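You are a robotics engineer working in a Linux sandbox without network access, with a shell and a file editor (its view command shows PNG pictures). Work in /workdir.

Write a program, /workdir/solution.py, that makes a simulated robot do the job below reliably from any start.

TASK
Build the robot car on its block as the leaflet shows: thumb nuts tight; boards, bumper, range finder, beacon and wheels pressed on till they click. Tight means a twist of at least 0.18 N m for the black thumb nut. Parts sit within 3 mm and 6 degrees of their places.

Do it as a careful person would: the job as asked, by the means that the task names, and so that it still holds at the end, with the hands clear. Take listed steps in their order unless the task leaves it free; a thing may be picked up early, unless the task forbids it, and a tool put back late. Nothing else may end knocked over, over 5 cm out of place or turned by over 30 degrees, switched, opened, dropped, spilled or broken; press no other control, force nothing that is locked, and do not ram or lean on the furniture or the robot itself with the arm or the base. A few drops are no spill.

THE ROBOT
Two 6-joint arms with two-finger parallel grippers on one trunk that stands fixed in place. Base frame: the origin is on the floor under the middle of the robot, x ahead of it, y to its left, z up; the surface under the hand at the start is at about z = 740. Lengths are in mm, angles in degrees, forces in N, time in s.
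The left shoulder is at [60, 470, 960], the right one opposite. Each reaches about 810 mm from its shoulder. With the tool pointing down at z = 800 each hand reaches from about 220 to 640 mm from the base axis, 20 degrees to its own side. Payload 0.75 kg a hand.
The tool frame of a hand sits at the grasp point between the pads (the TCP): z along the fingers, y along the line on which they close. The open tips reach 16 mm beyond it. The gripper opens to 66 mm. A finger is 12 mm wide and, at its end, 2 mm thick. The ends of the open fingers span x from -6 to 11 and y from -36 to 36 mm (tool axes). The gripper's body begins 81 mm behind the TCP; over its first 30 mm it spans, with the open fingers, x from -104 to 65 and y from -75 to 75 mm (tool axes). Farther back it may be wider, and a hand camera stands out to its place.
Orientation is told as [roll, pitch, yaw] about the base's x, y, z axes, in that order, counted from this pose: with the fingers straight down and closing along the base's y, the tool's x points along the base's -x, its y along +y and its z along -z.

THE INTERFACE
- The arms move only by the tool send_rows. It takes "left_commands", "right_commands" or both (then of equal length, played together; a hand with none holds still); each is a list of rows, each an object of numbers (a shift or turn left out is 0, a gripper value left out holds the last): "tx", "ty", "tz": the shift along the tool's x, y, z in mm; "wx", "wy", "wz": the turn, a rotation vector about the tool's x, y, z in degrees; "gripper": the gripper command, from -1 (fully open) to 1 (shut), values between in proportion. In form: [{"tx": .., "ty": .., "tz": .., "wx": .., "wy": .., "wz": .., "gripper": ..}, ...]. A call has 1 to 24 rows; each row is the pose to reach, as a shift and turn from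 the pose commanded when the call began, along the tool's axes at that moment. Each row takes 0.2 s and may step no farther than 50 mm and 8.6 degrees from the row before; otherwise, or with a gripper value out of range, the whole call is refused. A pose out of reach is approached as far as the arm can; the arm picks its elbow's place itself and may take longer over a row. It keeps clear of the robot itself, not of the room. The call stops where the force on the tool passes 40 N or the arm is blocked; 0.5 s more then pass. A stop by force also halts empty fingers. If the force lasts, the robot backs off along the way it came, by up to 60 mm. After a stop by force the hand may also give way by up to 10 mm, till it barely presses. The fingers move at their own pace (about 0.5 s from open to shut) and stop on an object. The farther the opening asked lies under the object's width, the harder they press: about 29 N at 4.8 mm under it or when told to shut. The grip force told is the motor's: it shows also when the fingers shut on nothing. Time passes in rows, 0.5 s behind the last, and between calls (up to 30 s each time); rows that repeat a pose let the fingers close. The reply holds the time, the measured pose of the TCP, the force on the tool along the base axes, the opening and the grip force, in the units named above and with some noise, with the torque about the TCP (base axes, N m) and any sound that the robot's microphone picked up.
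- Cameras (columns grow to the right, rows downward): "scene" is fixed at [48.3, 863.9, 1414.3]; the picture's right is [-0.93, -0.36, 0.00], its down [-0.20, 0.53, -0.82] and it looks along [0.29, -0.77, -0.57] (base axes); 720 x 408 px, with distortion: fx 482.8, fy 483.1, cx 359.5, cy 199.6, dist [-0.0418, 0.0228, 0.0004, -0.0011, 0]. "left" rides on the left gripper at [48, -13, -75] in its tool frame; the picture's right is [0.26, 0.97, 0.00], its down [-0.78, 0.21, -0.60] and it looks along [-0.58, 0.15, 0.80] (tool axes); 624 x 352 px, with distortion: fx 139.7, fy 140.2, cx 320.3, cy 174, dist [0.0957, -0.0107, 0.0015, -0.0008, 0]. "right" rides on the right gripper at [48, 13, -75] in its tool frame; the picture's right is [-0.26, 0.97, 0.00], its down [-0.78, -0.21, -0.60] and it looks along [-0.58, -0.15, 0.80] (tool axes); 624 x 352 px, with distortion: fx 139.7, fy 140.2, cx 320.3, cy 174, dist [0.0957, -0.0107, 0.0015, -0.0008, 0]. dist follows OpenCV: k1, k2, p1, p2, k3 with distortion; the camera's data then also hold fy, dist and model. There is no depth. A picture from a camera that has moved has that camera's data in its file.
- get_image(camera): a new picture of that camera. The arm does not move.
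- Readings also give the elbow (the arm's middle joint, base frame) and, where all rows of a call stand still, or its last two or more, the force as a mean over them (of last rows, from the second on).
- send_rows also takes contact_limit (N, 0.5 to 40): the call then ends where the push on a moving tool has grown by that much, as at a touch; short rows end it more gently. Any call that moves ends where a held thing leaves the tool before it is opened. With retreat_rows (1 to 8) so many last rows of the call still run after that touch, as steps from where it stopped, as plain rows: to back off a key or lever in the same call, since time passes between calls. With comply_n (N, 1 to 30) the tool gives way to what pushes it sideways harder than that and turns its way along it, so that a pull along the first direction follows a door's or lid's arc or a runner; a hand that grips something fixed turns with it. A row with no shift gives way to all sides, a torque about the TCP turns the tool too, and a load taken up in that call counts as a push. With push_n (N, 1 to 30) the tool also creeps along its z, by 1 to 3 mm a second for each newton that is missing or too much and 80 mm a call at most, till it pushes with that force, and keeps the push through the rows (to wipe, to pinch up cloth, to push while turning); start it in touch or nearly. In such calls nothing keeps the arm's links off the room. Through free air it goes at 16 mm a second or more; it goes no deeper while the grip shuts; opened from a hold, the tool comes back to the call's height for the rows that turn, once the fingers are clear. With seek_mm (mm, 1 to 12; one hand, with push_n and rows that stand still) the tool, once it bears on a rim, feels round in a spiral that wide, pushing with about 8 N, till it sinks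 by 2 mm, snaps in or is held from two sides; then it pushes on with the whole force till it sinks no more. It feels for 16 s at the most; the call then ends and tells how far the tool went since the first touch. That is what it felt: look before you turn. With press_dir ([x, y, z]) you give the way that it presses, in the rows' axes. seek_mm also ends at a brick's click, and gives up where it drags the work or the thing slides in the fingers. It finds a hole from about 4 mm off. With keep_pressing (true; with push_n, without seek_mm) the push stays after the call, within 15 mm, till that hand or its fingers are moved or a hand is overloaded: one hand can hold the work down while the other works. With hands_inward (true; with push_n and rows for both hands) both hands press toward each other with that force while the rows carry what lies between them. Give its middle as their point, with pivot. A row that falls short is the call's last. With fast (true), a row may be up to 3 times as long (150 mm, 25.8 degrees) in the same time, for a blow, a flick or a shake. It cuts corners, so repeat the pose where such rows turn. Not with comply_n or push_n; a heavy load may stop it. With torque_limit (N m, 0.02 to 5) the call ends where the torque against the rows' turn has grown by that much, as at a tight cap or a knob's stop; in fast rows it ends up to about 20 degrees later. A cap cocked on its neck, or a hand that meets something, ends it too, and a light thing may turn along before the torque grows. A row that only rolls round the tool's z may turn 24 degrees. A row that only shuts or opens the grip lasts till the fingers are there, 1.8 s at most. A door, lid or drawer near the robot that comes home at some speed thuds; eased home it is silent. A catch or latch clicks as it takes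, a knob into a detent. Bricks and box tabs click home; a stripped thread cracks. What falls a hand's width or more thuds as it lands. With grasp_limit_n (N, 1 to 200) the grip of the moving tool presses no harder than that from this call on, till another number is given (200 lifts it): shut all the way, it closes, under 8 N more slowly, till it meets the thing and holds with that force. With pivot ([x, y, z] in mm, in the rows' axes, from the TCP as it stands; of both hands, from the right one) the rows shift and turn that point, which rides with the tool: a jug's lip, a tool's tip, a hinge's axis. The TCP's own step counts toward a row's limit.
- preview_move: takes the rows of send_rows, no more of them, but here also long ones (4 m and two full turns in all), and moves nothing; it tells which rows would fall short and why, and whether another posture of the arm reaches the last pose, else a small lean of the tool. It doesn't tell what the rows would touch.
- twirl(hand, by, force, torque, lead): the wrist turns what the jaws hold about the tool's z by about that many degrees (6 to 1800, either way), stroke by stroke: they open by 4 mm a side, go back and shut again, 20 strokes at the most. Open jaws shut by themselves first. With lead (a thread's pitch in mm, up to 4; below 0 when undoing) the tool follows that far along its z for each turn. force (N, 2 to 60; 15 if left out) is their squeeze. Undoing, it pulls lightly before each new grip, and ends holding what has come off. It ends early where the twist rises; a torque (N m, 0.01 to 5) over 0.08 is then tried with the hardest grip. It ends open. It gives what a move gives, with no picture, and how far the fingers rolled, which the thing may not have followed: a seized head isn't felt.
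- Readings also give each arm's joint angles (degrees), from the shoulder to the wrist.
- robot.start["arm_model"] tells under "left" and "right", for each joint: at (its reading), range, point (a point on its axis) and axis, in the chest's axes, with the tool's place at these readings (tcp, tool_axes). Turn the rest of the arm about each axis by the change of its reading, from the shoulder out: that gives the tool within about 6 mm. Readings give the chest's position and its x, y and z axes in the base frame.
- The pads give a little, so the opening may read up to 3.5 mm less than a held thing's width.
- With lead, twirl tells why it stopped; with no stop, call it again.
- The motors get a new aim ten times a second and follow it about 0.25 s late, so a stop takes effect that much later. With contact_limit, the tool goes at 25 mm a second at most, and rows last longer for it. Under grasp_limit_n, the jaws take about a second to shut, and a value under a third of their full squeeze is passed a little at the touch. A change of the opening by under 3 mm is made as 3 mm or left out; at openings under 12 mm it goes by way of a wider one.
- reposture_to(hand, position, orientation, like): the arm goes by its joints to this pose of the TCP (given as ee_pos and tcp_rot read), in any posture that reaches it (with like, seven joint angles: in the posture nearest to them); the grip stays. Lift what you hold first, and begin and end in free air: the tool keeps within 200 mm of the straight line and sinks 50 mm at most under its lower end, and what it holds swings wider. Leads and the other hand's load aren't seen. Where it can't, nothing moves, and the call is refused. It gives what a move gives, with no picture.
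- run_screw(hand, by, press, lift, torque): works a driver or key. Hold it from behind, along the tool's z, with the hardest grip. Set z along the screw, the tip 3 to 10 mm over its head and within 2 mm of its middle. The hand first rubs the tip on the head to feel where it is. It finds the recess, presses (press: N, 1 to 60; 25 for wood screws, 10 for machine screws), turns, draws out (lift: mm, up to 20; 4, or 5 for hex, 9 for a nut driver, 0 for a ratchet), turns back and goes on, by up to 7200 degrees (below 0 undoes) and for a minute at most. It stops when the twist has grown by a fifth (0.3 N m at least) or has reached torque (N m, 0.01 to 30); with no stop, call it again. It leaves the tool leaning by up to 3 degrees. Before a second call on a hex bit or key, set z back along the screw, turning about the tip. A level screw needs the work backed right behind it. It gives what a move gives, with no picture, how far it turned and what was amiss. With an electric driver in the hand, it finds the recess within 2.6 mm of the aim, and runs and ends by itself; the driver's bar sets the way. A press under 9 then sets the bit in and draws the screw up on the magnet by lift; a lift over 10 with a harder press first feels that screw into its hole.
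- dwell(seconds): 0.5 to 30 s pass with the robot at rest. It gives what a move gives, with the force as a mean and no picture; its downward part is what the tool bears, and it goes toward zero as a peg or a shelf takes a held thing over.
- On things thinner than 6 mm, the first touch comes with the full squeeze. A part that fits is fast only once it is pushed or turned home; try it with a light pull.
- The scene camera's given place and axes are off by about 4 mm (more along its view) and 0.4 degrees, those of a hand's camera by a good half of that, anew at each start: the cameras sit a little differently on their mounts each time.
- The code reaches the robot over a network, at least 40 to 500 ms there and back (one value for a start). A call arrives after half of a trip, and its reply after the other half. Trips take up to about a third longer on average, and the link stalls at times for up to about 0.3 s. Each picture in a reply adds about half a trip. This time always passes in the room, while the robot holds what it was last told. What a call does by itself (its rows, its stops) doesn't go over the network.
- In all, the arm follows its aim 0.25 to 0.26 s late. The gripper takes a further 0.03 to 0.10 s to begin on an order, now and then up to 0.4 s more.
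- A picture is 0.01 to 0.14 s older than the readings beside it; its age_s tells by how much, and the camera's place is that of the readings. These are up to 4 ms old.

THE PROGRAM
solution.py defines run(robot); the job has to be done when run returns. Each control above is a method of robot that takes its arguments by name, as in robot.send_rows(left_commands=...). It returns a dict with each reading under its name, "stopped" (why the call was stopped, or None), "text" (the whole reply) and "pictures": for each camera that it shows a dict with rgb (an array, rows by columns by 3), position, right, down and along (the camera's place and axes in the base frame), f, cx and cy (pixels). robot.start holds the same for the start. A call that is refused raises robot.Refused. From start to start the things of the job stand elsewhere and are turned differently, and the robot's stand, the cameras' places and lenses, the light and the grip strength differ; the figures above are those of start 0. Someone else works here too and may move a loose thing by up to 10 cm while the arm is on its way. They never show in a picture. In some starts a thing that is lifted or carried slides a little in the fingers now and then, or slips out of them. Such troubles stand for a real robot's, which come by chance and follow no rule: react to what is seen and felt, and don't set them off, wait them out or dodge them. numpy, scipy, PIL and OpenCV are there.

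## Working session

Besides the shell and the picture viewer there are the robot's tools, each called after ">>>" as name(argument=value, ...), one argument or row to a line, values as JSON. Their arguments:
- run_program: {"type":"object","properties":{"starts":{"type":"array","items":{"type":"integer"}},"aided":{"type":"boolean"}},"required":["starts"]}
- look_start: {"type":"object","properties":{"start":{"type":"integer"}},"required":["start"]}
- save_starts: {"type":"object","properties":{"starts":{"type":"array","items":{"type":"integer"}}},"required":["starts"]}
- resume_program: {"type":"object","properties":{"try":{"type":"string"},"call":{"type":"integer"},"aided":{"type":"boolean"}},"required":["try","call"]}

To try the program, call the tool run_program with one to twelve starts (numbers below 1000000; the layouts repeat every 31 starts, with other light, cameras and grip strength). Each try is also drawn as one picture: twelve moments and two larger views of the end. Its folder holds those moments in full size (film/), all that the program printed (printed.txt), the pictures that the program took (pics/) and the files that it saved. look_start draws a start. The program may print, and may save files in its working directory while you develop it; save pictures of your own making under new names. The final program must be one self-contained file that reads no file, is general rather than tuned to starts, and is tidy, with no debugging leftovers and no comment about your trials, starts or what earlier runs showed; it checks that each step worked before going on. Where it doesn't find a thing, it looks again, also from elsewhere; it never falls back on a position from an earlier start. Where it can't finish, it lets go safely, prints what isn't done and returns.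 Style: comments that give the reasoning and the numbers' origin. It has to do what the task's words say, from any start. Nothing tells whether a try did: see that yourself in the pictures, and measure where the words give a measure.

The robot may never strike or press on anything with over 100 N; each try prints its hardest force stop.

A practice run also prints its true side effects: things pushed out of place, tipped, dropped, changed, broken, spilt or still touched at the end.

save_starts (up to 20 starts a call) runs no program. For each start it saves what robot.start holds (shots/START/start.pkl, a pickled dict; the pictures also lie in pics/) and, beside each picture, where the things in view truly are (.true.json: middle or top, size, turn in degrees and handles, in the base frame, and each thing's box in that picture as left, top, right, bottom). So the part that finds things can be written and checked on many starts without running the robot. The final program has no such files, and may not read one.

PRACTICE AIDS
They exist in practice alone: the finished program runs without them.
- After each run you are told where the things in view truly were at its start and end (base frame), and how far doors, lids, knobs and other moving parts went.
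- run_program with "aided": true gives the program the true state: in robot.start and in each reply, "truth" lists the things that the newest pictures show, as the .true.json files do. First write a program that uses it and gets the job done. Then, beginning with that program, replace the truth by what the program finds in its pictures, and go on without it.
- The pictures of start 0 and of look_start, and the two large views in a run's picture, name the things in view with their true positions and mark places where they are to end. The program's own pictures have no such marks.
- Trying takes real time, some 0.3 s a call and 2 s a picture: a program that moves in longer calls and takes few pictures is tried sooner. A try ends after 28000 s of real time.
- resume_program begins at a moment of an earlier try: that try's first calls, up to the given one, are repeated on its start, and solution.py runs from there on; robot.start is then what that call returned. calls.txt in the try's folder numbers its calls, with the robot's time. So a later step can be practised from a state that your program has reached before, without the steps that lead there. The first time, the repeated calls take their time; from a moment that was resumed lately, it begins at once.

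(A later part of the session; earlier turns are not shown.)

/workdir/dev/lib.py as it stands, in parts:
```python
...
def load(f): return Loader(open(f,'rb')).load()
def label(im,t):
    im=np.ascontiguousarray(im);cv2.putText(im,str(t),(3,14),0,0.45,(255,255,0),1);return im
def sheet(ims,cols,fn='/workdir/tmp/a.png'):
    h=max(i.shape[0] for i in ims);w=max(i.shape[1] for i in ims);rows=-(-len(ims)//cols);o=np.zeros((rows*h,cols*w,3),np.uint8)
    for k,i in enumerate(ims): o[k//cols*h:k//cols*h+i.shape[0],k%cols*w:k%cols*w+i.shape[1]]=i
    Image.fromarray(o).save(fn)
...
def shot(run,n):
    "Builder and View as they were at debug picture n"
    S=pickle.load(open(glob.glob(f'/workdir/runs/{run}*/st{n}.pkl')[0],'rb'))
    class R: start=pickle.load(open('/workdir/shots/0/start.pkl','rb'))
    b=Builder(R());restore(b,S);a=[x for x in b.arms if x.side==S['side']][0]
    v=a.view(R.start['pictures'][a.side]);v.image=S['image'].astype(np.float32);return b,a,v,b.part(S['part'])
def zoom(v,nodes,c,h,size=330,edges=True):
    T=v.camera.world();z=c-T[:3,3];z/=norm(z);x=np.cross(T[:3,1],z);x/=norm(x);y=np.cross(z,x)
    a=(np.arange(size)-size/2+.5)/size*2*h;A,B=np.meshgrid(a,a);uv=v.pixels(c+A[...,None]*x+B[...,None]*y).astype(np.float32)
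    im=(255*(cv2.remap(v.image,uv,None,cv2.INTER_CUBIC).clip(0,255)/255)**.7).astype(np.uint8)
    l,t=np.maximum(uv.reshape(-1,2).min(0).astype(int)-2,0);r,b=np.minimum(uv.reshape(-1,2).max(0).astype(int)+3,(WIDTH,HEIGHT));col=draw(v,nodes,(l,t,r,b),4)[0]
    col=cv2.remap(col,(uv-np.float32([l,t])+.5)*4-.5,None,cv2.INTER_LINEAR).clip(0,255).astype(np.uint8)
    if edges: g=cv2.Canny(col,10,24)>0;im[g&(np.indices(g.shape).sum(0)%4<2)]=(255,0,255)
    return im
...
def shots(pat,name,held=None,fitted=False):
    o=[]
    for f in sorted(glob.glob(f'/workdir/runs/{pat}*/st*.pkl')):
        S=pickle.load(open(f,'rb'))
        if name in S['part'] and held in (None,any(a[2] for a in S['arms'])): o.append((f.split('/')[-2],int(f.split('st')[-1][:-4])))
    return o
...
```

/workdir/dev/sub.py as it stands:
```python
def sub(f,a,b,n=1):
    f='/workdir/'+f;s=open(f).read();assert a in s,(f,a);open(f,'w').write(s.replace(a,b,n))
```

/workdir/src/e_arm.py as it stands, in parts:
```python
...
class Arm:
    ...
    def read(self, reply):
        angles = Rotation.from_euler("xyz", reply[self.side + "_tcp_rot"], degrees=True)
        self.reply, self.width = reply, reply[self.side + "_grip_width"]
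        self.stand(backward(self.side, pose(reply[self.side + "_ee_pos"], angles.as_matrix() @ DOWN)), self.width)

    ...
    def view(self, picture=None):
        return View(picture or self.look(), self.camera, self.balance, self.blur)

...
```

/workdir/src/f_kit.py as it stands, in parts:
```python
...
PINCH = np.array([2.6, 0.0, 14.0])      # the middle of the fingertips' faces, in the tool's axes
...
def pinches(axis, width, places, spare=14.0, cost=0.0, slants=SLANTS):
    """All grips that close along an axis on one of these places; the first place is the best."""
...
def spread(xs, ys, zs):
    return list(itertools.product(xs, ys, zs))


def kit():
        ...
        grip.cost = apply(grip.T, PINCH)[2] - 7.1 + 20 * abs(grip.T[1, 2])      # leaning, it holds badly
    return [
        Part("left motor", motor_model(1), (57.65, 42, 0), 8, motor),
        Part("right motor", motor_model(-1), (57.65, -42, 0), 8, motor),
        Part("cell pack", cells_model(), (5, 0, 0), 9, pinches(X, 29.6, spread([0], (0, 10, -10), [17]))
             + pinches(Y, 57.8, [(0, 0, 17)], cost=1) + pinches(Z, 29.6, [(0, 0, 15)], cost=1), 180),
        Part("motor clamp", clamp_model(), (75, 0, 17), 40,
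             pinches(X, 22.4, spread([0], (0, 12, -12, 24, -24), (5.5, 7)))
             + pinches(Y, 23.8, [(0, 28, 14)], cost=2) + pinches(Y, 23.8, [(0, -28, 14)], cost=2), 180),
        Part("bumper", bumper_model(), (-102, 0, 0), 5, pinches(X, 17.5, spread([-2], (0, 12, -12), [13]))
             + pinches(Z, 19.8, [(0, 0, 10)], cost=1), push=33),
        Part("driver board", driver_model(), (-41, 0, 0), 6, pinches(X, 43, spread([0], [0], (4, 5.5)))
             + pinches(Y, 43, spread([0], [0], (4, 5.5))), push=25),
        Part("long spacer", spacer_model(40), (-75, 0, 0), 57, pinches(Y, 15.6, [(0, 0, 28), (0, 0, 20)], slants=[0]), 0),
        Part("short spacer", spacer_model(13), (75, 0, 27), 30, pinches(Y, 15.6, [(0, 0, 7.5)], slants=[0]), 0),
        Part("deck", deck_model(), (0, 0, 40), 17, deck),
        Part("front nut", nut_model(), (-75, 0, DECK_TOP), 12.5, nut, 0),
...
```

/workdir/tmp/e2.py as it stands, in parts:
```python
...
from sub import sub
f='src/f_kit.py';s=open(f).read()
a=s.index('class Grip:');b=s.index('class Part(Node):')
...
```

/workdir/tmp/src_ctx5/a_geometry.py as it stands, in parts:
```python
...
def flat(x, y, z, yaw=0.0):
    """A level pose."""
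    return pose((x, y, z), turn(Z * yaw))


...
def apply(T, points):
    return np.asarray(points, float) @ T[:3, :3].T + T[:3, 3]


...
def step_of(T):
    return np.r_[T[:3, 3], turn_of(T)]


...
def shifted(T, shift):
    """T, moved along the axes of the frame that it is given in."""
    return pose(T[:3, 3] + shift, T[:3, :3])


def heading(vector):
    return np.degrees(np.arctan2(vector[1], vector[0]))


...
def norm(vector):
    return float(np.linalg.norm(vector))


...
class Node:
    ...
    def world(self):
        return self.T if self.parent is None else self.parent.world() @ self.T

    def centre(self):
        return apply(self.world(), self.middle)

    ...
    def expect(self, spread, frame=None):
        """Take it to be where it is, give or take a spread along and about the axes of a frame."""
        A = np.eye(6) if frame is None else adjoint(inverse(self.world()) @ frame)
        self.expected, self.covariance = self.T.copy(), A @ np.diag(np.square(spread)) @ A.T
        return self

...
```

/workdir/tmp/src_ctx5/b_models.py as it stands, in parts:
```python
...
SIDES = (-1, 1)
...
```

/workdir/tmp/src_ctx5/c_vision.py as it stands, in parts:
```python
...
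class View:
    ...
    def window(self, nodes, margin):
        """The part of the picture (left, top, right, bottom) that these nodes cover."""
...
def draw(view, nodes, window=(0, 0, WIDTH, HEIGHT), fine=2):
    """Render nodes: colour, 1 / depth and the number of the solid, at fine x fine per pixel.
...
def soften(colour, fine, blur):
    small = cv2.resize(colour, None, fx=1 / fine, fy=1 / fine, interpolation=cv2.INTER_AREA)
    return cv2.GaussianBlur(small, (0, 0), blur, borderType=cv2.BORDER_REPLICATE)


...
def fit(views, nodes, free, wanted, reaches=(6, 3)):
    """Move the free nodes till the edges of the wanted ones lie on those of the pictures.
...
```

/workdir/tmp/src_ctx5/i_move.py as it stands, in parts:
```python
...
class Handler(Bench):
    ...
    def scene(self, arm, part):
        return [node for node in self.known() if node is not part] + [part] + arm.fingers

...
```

```bash
cd /workdir && cat > tmp/e1.py <<'E'
exec(open('dev/sub.py').read())
sub('src/f_kit.py','''             + pinches(Y, 23.8, [(0, 28, 14)], cost=2) + pinches(Y, 23.8, [(0, -28, 14)], cost=2), 180),''','''             + [grip for s in SIDES for grip in pinches(Y, 23.8, spread([0], [s * 28], (14.5, 16.5)), cost=2)], 180),''')
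E
python tmp/e1.py; (python dev/plans.py 046_start6 046_start2+54 > tmp/p1.txt &  python dev/plans.py 046_start7+54 046_start8+54 > tmp/p2.txt; wait); cat tmp/p1.txt tmp/p2.txt
```

```text
046_start6 [566.  47.] 24s: right motor r49/49s12=16 | motor clamp l6/6=16 l48/48 | bumper l30/30R=29 l18/18 | short spacer r18/18=13 l42/42 | deck r0/0=12 l0/0 | [l24 156] | [l48 28] | controller board r0/0=14 l48/48 | breadboard l0/0=11 l24/24 | battery l60/60=11 | range finder r36/54=10 l12/12 | right wheel r38/49s12=14
046_start2 [566.  54.] 21s: right motor r49/49s12=18 | motor clamp l6/6=16 l48/48 | short spacer l42/42=9 | deck r0/0=13 l0/0 | [l24 152] | rear nut r12/12=11 l42/42 | [l48 24] | controller board l42/42=13 | breadboard r48/48=11 | battery l54/54s6=12 | beacon r32/61s12=16 | range finder r0/0=13 r42/48 l12/12 | right wheel r27/49s12=13
046_start7 [563. -52.] 24s: left motor l30/30=21 r43/43s12 | cell pack l12/12=10 r36/36 | motor clamp l36/36=20 r48/48 | driver board l0/0=10 r18/18 | short spacer l0/0=12 r42/42 | [r18 156] | [r42 24] | controller board r36/36=11 | breadboard l0/0=11 r24/24 | battery l0/0=14 r60/60 | range finder r8/8s6=18 l42/48 r12/12 | left wheel l17/49s12=13
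046_start8 [561.  53.] 22s: right motor r36/36=22 r49/49s12 | motor clamp l0/0=16 l48/48 | short spacer l42/42=10 | deck r0/0=13 l0/0 | [l24 152] | [l48 28] | controller board r6/6=15 l48/48 | breadboard r48/48=10 | battery l54/54s6=13 | beacon r6/6=9 l42/48 | range finder r0/0=13 r42/48 l12/12 | right wheel r17/49s12=13
```

```bash
cd /workdir && grep -n -A60 "^placed front nut" runs/046_start7/notes.txt | cut -c1-190 | head -70
```

```text
240:placed front nut 0.82 [1.13 0.33]
241-  #343 see 0.80/55 deck 0.76 tool [0.0 -0.0 0.0 0.0 0.0 0.0] part [-0.3 -0.0 -0.0 -0.0 -0.0 -0.0]
242-stroke right 0.00 -164 -464 5.92
243-  #346 see 0.57/56 deck 0.75 tool [0.0 0.1 -0.4 -0.1 0.0 -0.1] part [-0.2 -0.1 0.6 0.0 -0.1 -0.0]
244-300 None 6.56 24.70 [0.05] [0.19 0.61 0.98]
245-  #352 see 0.46/67 deck 0.70 tool [-0.0 0.2 -0.4 -0.0 0.0 -0.1] part [-0.1 -0.3 1.0 0.1 -0.0 -0.0]
246-300 None 6.70 24.40 [0.06] [0.39 1.49 0.4 ]
247-  #357 see 0.44/68 deck 0.71 tool [0.4 0.1 -0.2 -0.0 0.0 0.1] part [0.0 -0.2 0.3 0.0 -0.0 -0.0]
248-300 None 6.13 24.40 [0.09] [ 0.44  0.61 -0.17]
249-  #362 see 0.48/63 deck 0.71 tool [0.1 0.1 -0.2 -0.0 0.0 0.1] part [0.0 -0.2 0.4 0.0 -0.0 -0.0]
250-300 None 5.73 24.40 [0.07] [0.2  0.02 0.53]
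251-  #367 see 0.40/70 deck 0.70 tool [-0.4 0.3 -0.2 0.0 0.0 -0.2] part [0.0 -0.2 0.2 0.0 0.0 0.0]
252-300 None 5.07 24.40 [0.] [ 0.13 -0.43  0.47]
253-  #372 see 0.41/68 deck 0.70 tool [-0.8 0.4 -0.2 0.0 0.0 -0.2] part [0.1 -0.3 0.2 0.0 0.0 -0.0]
254-300 None 4.40 24.20 [0.05] [-0.04 -0.25  0.78]
255-  #377 see 0.34/60 deck 0.70 tool [-0.1 0.5 -0.3 -0.0 0.0 -0.1] part [0.1 -0.3 0.6 0.1 0.0 0.0]
256-300 None 4.18 24.20 [0.06] [0.21 0.4  0.37]
257-  #382 see 0.34/65 deck 0.71 tool [0.1 0.4 -0.2 -0.1 0.0 -0.0] part [0.1 -0.2 0.3 0.0 0.0 -0.0]
258-300 stopped in row 21 (right hand): the held thing left the tool; the comm 3.60 0.00 [nan] [  7.2  -10.61  -5.7 ]
259-TROUBLE the jaws missed the front nut
260-stroke right 0.00 -164 -464 3.60
261-  #391 see 0.38/61 deck 0.74 tool [-0.3 -0.3 -0.5 0.0 -0.0 -0.3] part [0.2 -0.0 -0.7 0.0 0.0 -0.0]
262-300 stopped in row 3 (right hand): the torque grew by the amount asked; th 2.90 24.20 [nan] [-0.06  0.22  1.39]
263-36 None 2.90 31.20 [0.   0.05 0.02] [-0.17  1.1   0.33]
264-36 None 2.80 24.40 [0.35 0.36 0.22] [ 0.05 -0.62  0.05]
265-36 None 2.70 24.40 [0.32 0.38 0.18] [0.35 0.39 0.05]
266-twists [0.   0.   0.35 0.33]
267-  #413 see 0.44/57 deck 0.73 tool [-0.5 0.4 -0.2 0.0 -0.0 -0.4] part [0.1 -0.0 -0.5 0.0 0.0 -0.0]
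268-TROUBLE the front nut didn't get tight
269-stroke right 0.00 -164 -464 2.22
270-  #417 see 0.47/64 deck 0.75 tool [-0.4 0.2 -0.2 0.0 0.0 -0.2] part [0.1 -0.1 -0.4 0.0 0.0 -0.0]
271-300 stopped in row 4 (right hand): the torque grew by the amount asked; th 1.82 24.20 [nan] [-0.76 -0.11 -0.42]
272-36 None 1.82 31.20 [0.05 0.02 0.  ] [0.2  0.17 0.53]
273-36 None 1.72 24.70 [0.3  0.42 0.14] [ 0.05  0.27 -0.44]
274-36 None 1.62 24.70 [0.31 0.46 0.21] [-0.1  -0.23 -0.02]
275-twists [0.   0.   0.4  0.44]
276-  #439 see 0.45/61 deck 0.71 tool [-0.6 0.3 -0.3 0.0 -0.0 -0.4] part [0.1 -0.1 -0.1 0.0 0.0 -0.0]
277-TROUBLE the front nut didn't get tight
278-FAILED the front nut isn't tight
```

```bash
cd /workdir && cat > tmp/nut.py <<'E'
exec(open('/workdir/dev/lib.py').read())
for run in ['045_start1','045_start3','045_start4','045_start5','046_start7']:
    for name in('front nut','rear nut'):
        L=sorted(n for r,n in shots(run,name,False))
        S=[n for n in L if pickle.load(open(glob.glob(f'runs/{run}/st{n}.pkl')[0],'rb'))['nodes'][name][1]=='chassis']
        if not S: continue
        for n in (S[0],S[1],S[-1]):
            b,a,v,p=shot(run,n);o=[]
            for h in (0,2,4,6,8):
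                p.T=shifted(p.seat,Z*h);p.expect((.4,.4,.05,.1,.1,.1))
                o.append(fit([v],b.scene(a,p),[p],[p],(3,))[p][0])
            ray=p.centre()-a.camera.world()[:3,3]
            print(run,name,n,'angle',round(np.degrees(np.arccos(-ray[2]/norm(ray)))),'dist',round(norm(ray)),np.array(o))
E
python tmp/nut.py
```

```text
045_start1 front nut 299 angle 43 dist 138 [0.16 0.18 0.46 0.75 0.57]
045_start1 front nut 302 angle 19 dist 138 [0.19 0.43 0.57 0.59 0.57]
045_start1 front nut 409 angle 19 dist 133 [0.5  0.41 0.35 0.31 0.28]
045_start1 rear nut 430 angle 56 dist 139 [0.14 0.19 0.52 0.63 0.21]
045_start1 rear nut 432 angle 61 dist 140 [0.21 0.23 0.43 0.52 0.25]
045_start1 rear nut 602 angle 63 dist 136 [0.51 0.2  0.14 0.13 0.12]
045_start3 front nut 297 angle 57 dist 141 [0.23 0.34 0.5  0.8  0.46]
045_start3 front nut 300 angle 19 dist 139 [0.37 0.58 0.68 0.65 0.55]
045_start3 front nut 423 angle 19 dist 134 [0.52 0.42 0.34 0.27 0.22]
045_start3 rear nut 443 angle 56 dist 138 [0.1  0.17 0.29 0.69 0.2 ]
045_start3 rear nut 445 angle 62 dist 139 [0.14 0.16 0.3  0.63 0.26]
045_start3 rear nut 581 angle 63 dist 136 [0.6  0.26 0.15 0.17 0.16]
045_start4 front nut 414 angle 30 dist 135 [0.17 0.56 0.85 0.82 0.61]
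045_start4 front nut 416 angle 18 dist 135 [0.25 0.39 0.58 0.6  0.52]
045_start4 front nut 503 angle 19 dist 128 [0.47 0.43 0.33 0.3  0.24]
045_start4 rear nut 522 angle 21 dist 136 [0.14 0.29 0.45 0.47 0.48]
045_start4 rear nut 525 angle 59 dist 135 [0.2  0.2  0.39 0.66 0.21]
045_start4 rear nut 718 angle 61 dist 130 [0.5  0.19 0.12 0.09 0.11]
045_start5 front nut 293 angle 45 dist 138 [0.18 0.23 0.46 0.8  0.54]
045_start5 front nut 297 angle 18 dist 144 [0.2  0.27 0.42 0.53 0.54]
045_start5 front nut 355 angle 20 dist 137 [0.47 0.41 0.31 0.23 0.22]
045_start5 rear nut 375 angle 69 dist 140 [0.21 0.18 0.31 0.56 0.27]
045_start5 rear nut 378 angle 61 dist 143 [0.17 0.2  0.46 0.49 0.25]
045_start5 rear nut 540 angle 64 dist 139 [0.57 0.22 0.14 0.15 0.13]
046_start7 front nut 343 angle 8 dist 139 [0.57 0.74 0.78 0.76 0.67]
046_start7 front nut 346 angle 19 dist 139 [0.19 0.27 0.43 0.64 0.58]
046_start7 front nut 439 angle 19 dist 135 [0.41 0.46 0.43 0.42 0.39]
```

```bash
cd /workdir && grep -n -B1 -A0 -E "stopped" runs/046_start2/log.txt | cut -c1-220 | head; grep -E "TROUBLE|^press.*stopped" runs/046_start2/notes.txt | head; cat runs/046_start2/printed.txt | tail -5 | cut -c1-200; grep -h "^placed" runs/045*/notes.txt runs/046*/notes.txt | sort | awk '{k=$2" "$3; sub(/ [0-9.]+$/,"",k); a[k]=a[k] " |" $(NF-2) $(NF-1)"," $NF} END{for(k in a) print k, a[k]}' | cut -c1-220
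```

```text
5760-chest axes: [[1.0, 0.0, 0.0], [0.0, 1.0, 0.0], [0.0, 0.0, 1.0]]
5761:stopped in row 22 (left hand): the torque grew by the amount asked; the commanded pose is now the measured one
--
11216-stops so far: 1, the hardest at 50 N
11217:stopped in row 5 (right hand): the force on the tool passed its limit at 50 N (the readings are from after the stop); the commanded pose is now the measured one
TROUBLE the right arm was stopped (out of reach)
press 25 0 stopped in row 5 (right hand): the force on the tool passed  [-9.1, -7.5, -1.6]
TROUBLE no grip on the beacon has room
TROUBLE no grip on the beacon has room
TROUBLE no grip on the beacon has room
TROUBLE no grip on the beacon has room
TROUBLE no grip on the beacon has room
TROUBLE no grip on the beacon has room
Trying again: no grip on the beacon has room.
Trying again: no grip on the beacon has room.
Trying again: no grip on the beacon has room.
Trying again: no grip on the beacon has room.
FAILED the beacon couldn't be fitted
right wheel  |0.67[1.3,1.16] |0.71[1.53,1.99] |0.72[1.6,0.47]
range finder  |0.31[0.45,1.41] |0.54[1.78,1.07] |0.55[1.48,1.32] |0.57[2.55,0.72]
battery  |0.43[2.53,0.98] |0.51[1.03,1.14] |0.53[0.7,2.23] |0.53[1.04,1.59] |0.60[1.36,1.24]
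short spacer  |0.20[6.35,0.48] |0.49[0.6,0.33] |0.52[0.74,0.72] |0.54[0.87,0.16] |0.56[0.73,0.64] |0.57[1.02,0.67] |0.60[1.3,0.31]
rear nut  |0.45[1.98,0.41] |0.64[0.22,0.44] |0.64[0.28,0.64] |[0.340.3,] |0.76[0.35,0.57]
left wheel  |0.59[1.54,0.32] |0.63[1.35,0.87] |0.65[0.88,1.55]
cell pack  |0.43[0.28,1.24] |0.45[0.71,0.98] |0.45[0.97,0.48] |0.47[0.47,0.73] |0.49[0.51,1.33] |0.52[0.17,0.86] |0.56[0.52,0.59]
motor clamp  |0.25[1.47,0.53] |0.30[1.09,0.43] |0.30[1.39,0.17] |0.41[1.5,0.8] |0.42[0.63,0.87] |[0.740.9,] |0.48[1.06,0.74]
front nut  |0.74[1.62,0.47] |0.77[0.45,0.36] |0.78[1.67,0.99] |0.82[1.13,0.33] |0.82[1.19,0.44] |0.89[2.,0.43]
left motor  |0.25[1.21,0.75] |0.31[0.75,0.91] |0.31[1.04,0.53] |0.35[1.04,0.37] |0.41[1.92,1.12] |0.46[0.87,0.34] |0.47[0.37,0.29] |[0.930.9,]
driver board  |0.26[0.91,2.61] |0.29[0.31,1.58] |[0.820.8,] |0.38[0.9,1.77] |0.39[0.8,2.7] |0.42[1.5,0.96] |0.43[0.86,1.89]
bumper  |[1.022.6,] |0.46[1.13,1.79] |0.54[0.7,2.09] |0.54[1.27,2.89] |0.55[0.52,2.62] |0.56[0.55,2.99] |0.57[1.13,3.57]
breadboard  |0.61[1.31,0.82] |0.63[0.9,0.7] |0.65[0.32,0.63] |0.65[0.58,0.72] |0.66[0.31,0.79]
deck  |0.63[1.12,0.38] |0.65[0.78,0.43] |0.70[0.86,0.46] |0.70[1.39,0.29] |0.71[0.78,0.37] |0.73[1.39,0.29]
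controller board  |0.48[1.04,0.68] |0.57[1.28,1.29] |0.57[2.18,0.62] |[0.321.2,] |0.59[0.59,1.19]
long spacer  |0.08[1.3,0.15] |0.30[1.23,0.95] |0.35[0.97,1.03] |[0.450.4,] |0.38[1.09,0.71] |0.40[0.35,1.23] |0.40[1.17,0.66]
right motor  |0.34[0.46,0.36] |0.34[0.92,0.52] |0.41[0.38,0.06] |0.44[0.42,0.38] |0.49[0.42,0.51] |0.49[0.93,1.45] |0.50[0.56,0.99]
beacon  |0.37[0.86,1.89] |0.49[0.99,1.84] |0.52[0.62,2.53] |0.60[0.65,3.24]
```

```bash
cd /workdir && grep -n -B7 -A1 -E "^placed (short spacer 0.20|long spacer 0.08)" runs/04[56]*/notes.txt | cut -c6-170
```

```text
046_start7/notes.txt-202-SLID short spacer 0.22 0.54 [ 0.84 -0.43 11.56  0.14  6.14  0.  ]
046_start7/notes.txt-203-  #289 see 0.58/47 motor 0.37 tool [-0.7 0.3 -0.5 -0.1 0.0 0.0] part [-0.0 -0.1 0.0 -0.1 0.1 -0.0]
046_start7/notes.txt-204-  #291 see 0.49/47 motor 0.36 tool [-0.3 0.2 -0.2 -0.0 0.0 0.0] part [0.0 -0.0 0.0 -0.0 -0.1 -0.0]
046_start7/notes.txt-205-peck [0 0 0] [ 1.6   1.06 27.79]
046_start7/notes.txt-206-peck [0 0 0] [ 1.57  0.   23.94]
046_start7/notes.txt-207-lowered 3.38
046_start7/notes.txt-208-  #299 see 0.20/26 cell  0.44 tool [-0.5 0.5 0.2 -0.0 -0.0 0.0] part [0.4 0.2 0.6 0.0 0.2 -0.0]
046_start7/notes.txt:209:placed short spacer 0.20 [6.35 0.48]
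046_start7/notes.txt-210-  #299 see 0.55/36 cell  0.44 tool [-0.0 0.0 0.0 0.0 0.0 -0.0] part [0.4 -0.0 0.1 -0.0 0.0 0.0]

046_start8/notes.txt-175-width 14.40 15.60
046_start8/notes.txt-176-  #218 see 0.41/66 block 0.54 tool [-0.0 0.2 -0.1 -0.0 -0.0 -0.0] part [-0.1 0.1 -0.1 -0.1 0.5 0.0]
046_start8/notes.txt-177-  #221 see 0.34/68 chass 0.49 tool [-0.3 -0.2 0.1 0.0 -0.0 -0.0] part [-0.1 0.0 0.0 -0.0 -0.1 0.0]
046_start8/notes.txt-178-  #223 see 0.31/66 chass 0.51 tool [-0.1 -0.1 -0.1 -0.0 0.0 -0.0] part [-0.1 0.0 0.0 -0.0 -0.1 0.0]
046_start8/notes.txt-179-peck [0 0 0] [-0.19  0.39 47.06]
046_start8/notes.txt-180-lowered 0.70
046_start8/notes.txt-181-  #228 see 0.08/19 chass 0.45 tool [-0.2 -0.2 -0.1 -0.0 -0.0 0.0] part [0.2 0.0 -0.0 -0.0 0.1 -0.0]
046_start8/notes.txt:182:placed long spacer 0.08 [1.3  0.15]
046_start8/notes.txt-183-  #228 see 0.03/21 chass 0.45 tool [-0.0 -0.0 -0.0 -0.0 0.0 0.0] part [0.0 0.0 -0.0 -0.0 0.0 -0.0]
```

```bash
cd /workdir && sed -n 192,202p runs/046_start7/notes.txt | cut -c1-150; cat > tmp/v.py <<'E'
exec(open('/workdir/dev/lib.py').read())
ims=[]
L=[n for r,n in shots('046_start7','short spacer')];L.sort();print(L)
for run,n in [('046_start7',n) for n in L[2:]]+[('046_start8',223),('046_start8',228)]:
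    b,a,v,p=shot(run,n);ims.append(label(zoom(v,b.scene(a,p),p.centre(),35,250),n))
sheet(ims,4)
E
python tmp/v.py
```

```text
  #269 see 0.56/58 block 0.69 tool [0.0 -0.0 -0.0 -0.0 0.0 -0.0] part [-0.2 0.1 -0.2 0.0 -0.6 0.0]
  #271 see 0.46/61 block 0.57 tool [-0.1 0.0 -0.0 0.0 -0.0 -0.1] part [-0.1 0.0 -0.1 0.0 -0.2 0.0]
  #275 see 0.58/45 block 0.50 tool [-0.2 -0.0 -0.1 -0.0 -0.0 0.0] part [1.5 -1.9 0.0 -0.0 -0.0 -1.1]
leg short spacer right 5.98 True lean [30, 30] [0.  0.  7.5]
there? short spacer 0.46 else 0.49 0.46 0.06 0.00
  #278 see 0.45/45 bumpe 0.57 tool [0.3 -0.0 0.8 0.2 -0.1 -0.0] part [-0.6 -0.1 -0.0 0.0 -0.0 0.1]
  #280 see 0.42/53 block 0.23 tool [0.2 0.2 -0.1 0.0 -0.0 0.1] part [-0.3 0.3 -0.0 -0.0 -0.0 -0.0]
gripping short spacer [-0.67 -0.22 -0.31]
width 14.30 15.60
  #287 see 0.47/48 block 0.25 tool [0.3 0.2 0.2 0.0 -0.0 0.1] part [0.4 -0.1 0.3 0.0 -0.5 -0.0]
SLID short spacer 0.22 0.54 [ 0.84 -0.43 11.56  0.14  6.14  0.  ]
[263, 265, 269, 271, 275, 278, 280, 287, 289, 291, 299]
```

View /workdir/tmp/a.png

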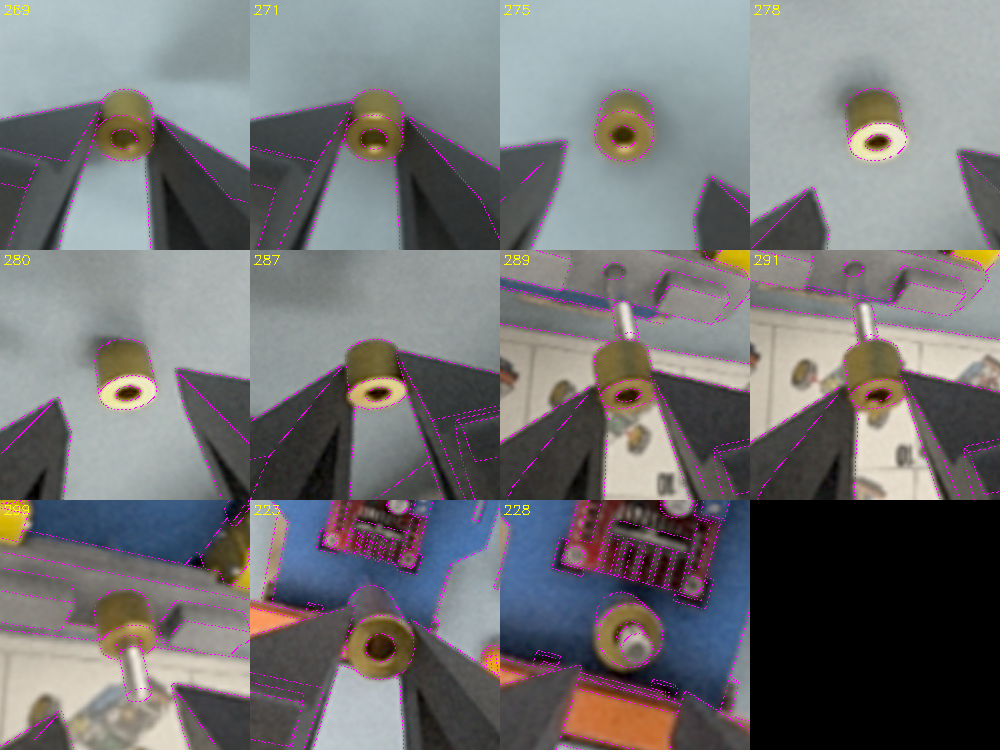

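```bash
cd /workdir && cat > tmp/v.py <<'E'
exec(open('/workdir/dev/lib.py').read())
ims=[]
for n in (287,289,291):
    b,a,v,p=shot('046_start7',n);print(n,step_of(p.T),apply(p.T,p.middle),a.width)
    ims.append(label(zoom(v,[],apply(a.tool.T,PINCH),25,330,False),n))
for n in (287,289,291):
    b,a,v,p=shot('046_start7',n);ims.append(zoom(v,b.scene(a,p),apply(a.tool.T,PINCH),25,330))
sheet(ims,3)
E
python tmp/v.py
```

```text
287 [   5.56   -0.08   21.33    0.02 -150.58    0.  ] [ 2.36 -0.08 15.65] 14.3
289 [   7.22   -0.68   32.49    0.04 -144.29   -0.26] [ 3.41 -0.66 27.19] 13.5
291 [   7.2    -0.72   32.49    0.04 -144.35   -0.28] [ 3.4  -0.7  27.19] 13.5
```

View /workdir/tmp/a.png

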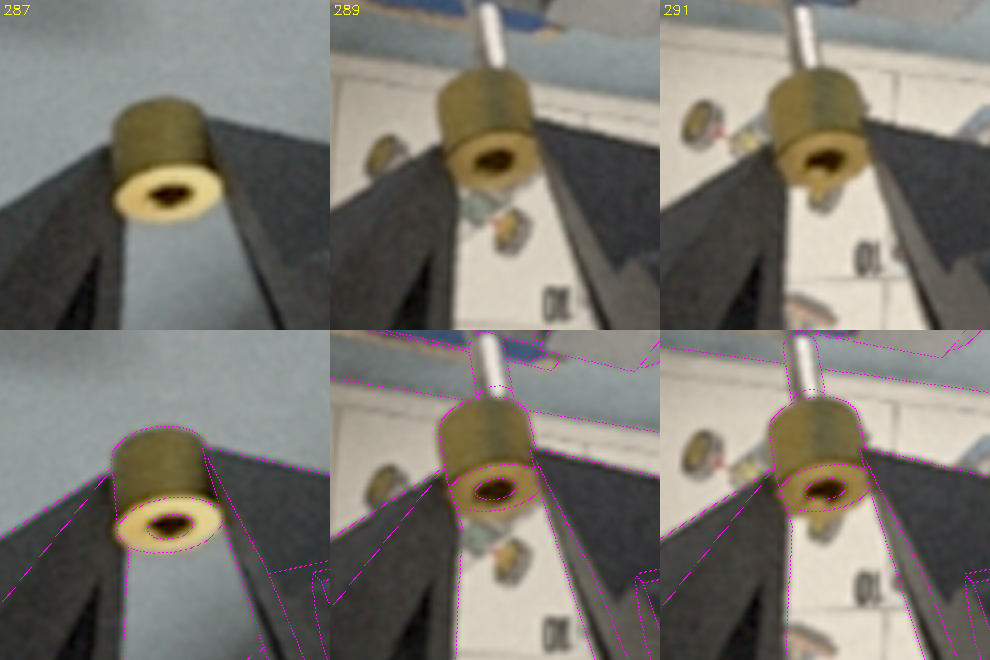

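```bash
cd /workdir
cat > tmp/v.py <<'E'
exec(open('/workdir/dev/lib.py').read())
ims=[]
for run in ['045_start1','045_start3','045_start4','045_start5','046_start2']:
    L=sorted(n for r,n in shots(run,'breadboard'))
    t=[x for x in (lambda d:d['things'] if isinstance(d,dict) else d)(json.load(open(glob.glob(f'shots/{run.split("start")[1]}/pics/*scene*.true.json')[0]))) if 'bread' in x['name']]
    b,a,v,p=shot(run,L[0]);print(run,L,round(heading(p.world()[:3,0])),[x.get('yaw') for x in t])
    for n in (L[0],L[2]):
        b,a,v,p=shot(run,n);ims.append(label(zoom(v,[],p.centre(),50,250,False),f'{run[-1]} {n}'))
sheet(ims[::2]+ims[1::2],5)
E
python tmp/v.py
```

```text
045_start1 [625, 627, 632, 634, 638, 641, 643, 647, 649, 651, 657] -76 [14.0]
045_start3 [606, 608, 614, 616, 620, 622, 624, 628, 630, 632, 638] 173 [83.0]
045_start4 [744, 746, 751, 754, 756, 762] -135 [135.0]
045_start5 [667, 669, 673, 675, 679, 682, 684, 691, 693, 695, 702] -119 [151.0]
046_start2 [634, 636, 641, 645, 647, 663, 670] -88 [-178.0]
```

View /workdir/tmp/a.png

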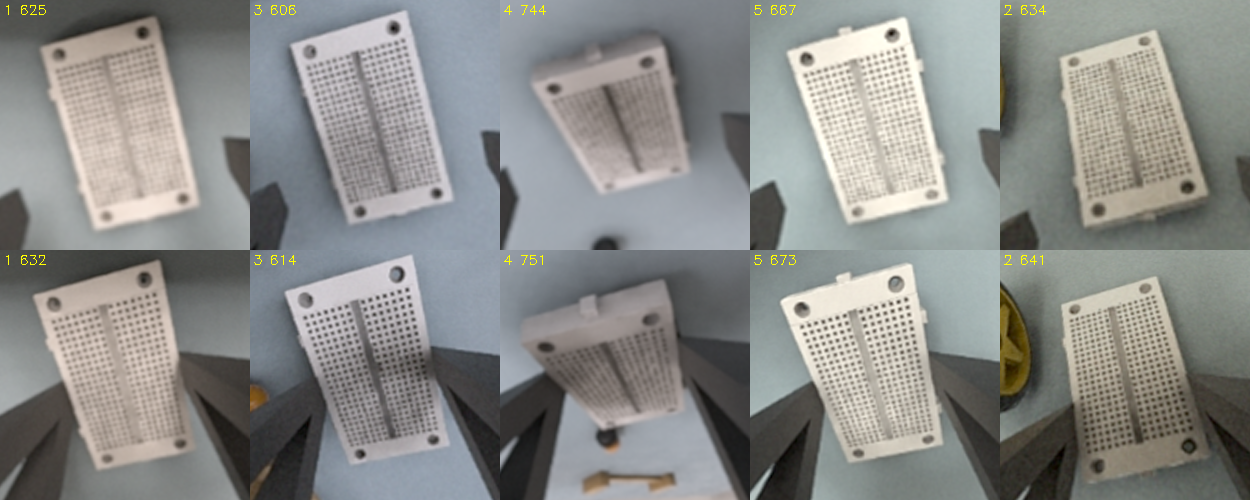

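```bash
cd /workdir && cat > tmp/v.py <<'E'
exec(open('/workdir/dev/lib.py').read())
def rather(view, nodes, node, other):
    left, top, right, bottom = window = view.window([node], 8)
    here, drawn = node.T, []
    for node.T in (other, here):
        drawn.append(soften(draw(view, nodes, window)[0], 2, view.blur).sum(2))
    seen, mean, change = view.image[top:bottom, left:right].sum(2), (drawn[0] + drawn[1]) / 2, drawn[1] - drawn[0]
    light = cv2.GaussianBlur(seen, (0, 0), 4) / cv2.GaussianBlur(mean, (0, 0), 4)
    return 2 * ((seen / light - mean) * change).sum() / ((change ** 2).sum() + 1), (change**2).sum()
for run in ['045_start1','045_start3','045_start4','045_start5','046_start2']:
    L=sorted(n for r,n in shots(run,'breadboard'));o=[]
    for n in L[:8]:
        b,a,v,p=shot(run,n);s,w=rather(v,b.scene(a,p),p,p.T@flat(0,0,0,180));o.append(f'{s:.2f}({w/1e4:.0f})')
    print(run,*o)
E
python tmp/v.py
```

```text
045_start1 -3.53(41) -3.64(69) -2.88(96) -2.12(94) -2.38(43) -2.63(32) -2.52(46) -1.64(36)
045_start3 2.08(51) 1.85(81) 1.71(108) 2.44(108) 3.01(50) 2.32(40) 2.48(58) 2.57(40)
045_start4 0.85(29) 0.45(50) -1.05(79) -1.28(85) -1.08(83) 2.12(35)
045_start5 1.60(52) 1.50(88) 1.39(118) 1.09(116) 1.75(54) 2.21(32) 1.11(39) -0.11(50)
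046_start2 2.14(38) 1.91(56) 0.49(49) 0.17(227) 2.70(18) -2.01(45) 2.86(16)
```

```bash
cd /workdir && cat dev/det.py | cut -c1-220; ls runs/011_start0 runs/012_start1 | head -30
```

```text
exec(open('/workdir/dev/lib.py').read())
TN={'motor clamp':'motor clamp','cell pack':'cell pack','short spacer':'short spacer','long spacer':'long spacer','car deck':'deck','purple battery':'battery','driver board':'driver board','bumper':'bumper','kit breadboa
def truth(k):
    o=[]
    for f in glob.glob(f'/workdir/shots/{k%31}/pics/*.true.json'):
        t=json.load(open(f));t=t['things'] if isinstance(t,dict) else t
        o+=[(TN[x['name']],np.array(x['centre'],float),x['yaw']) for x in t if x['name'] in TN]
    return o
def reopen(run):
    S=load(run+'/survey.pkl');b=S['bench'];b.parts=kit();b.table.solids=[box((190,920),(-620,620),(700,740),TABLE)];b.table.T=flat(0,b.chassis.T[1,3],0);b.leaflet.solids=leaflet_model();ev=[]
    # the evidence pictures are the last ones of each arm
    for side in('right','left'):
        a=b.arms[side=='left'];sh=[x for x in S['shots'] if x[0]==side][-10:]
        for (_,q,w,p) in sh:
            a.stand(q,w);a.tool.T=S['poses'][len(ev)]@inverse(a.camera.T);ev.append(Evidence(a.view(p),b.known(),a.fingers))
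    return b,ev
def report(b,k):
    sh=np.mean([a.error[6:9] for a in b.arms],0)*(1,1,0);TT=truth(k);o=[]
    for p in b.parts:
        c=p.centre()-sh;m=[(norm(t[1][:2]-c[:2]),t) for t in TT if p.name.endswith(t[0])];yaw=heading(p.T[:3,1])
        if m: d,t=min(m,key=lambda x:x[0]);e=f'{d:.0f}'+(f' {wrap(yaw-90-t[2]-(180*(p.name[0]=="l") if "motor"==t[0] else 90),p.period):.0f}°' if p.period and p.name!='range finder' else '')
        else: e=f'({c[0]:.0f},{c[1]:.0f})'
        o.append(f'{p.name[:2]+p.name.split()[-1][:3]*(" " in p.name)} {100*p.score:.0f}/{100*getattr(p,"agreement",0):.0f} {e}')
    print(k,'|'.join(o))
if __name__=='__main__':
  for run in sys.argv[1:]:
    b,ev=reopen(run);t=time.time();b.find_all(ev);print(f'{time.time()-t:.0f}s',end=' ');report(b,int(run.split('start')[1]))
runs/011_start0:
calls.txt
film
film.png
found.pkl
log.txt
pics
printed.txt
solution.py
survey.pkl
true_parts.pkl

runs/012_start1:
calls.txt
film
film.png
found.pkl
log.txt
notes.txt
pics
printed.txt
solution.py
survey.pkl
true_parts.pkl
```

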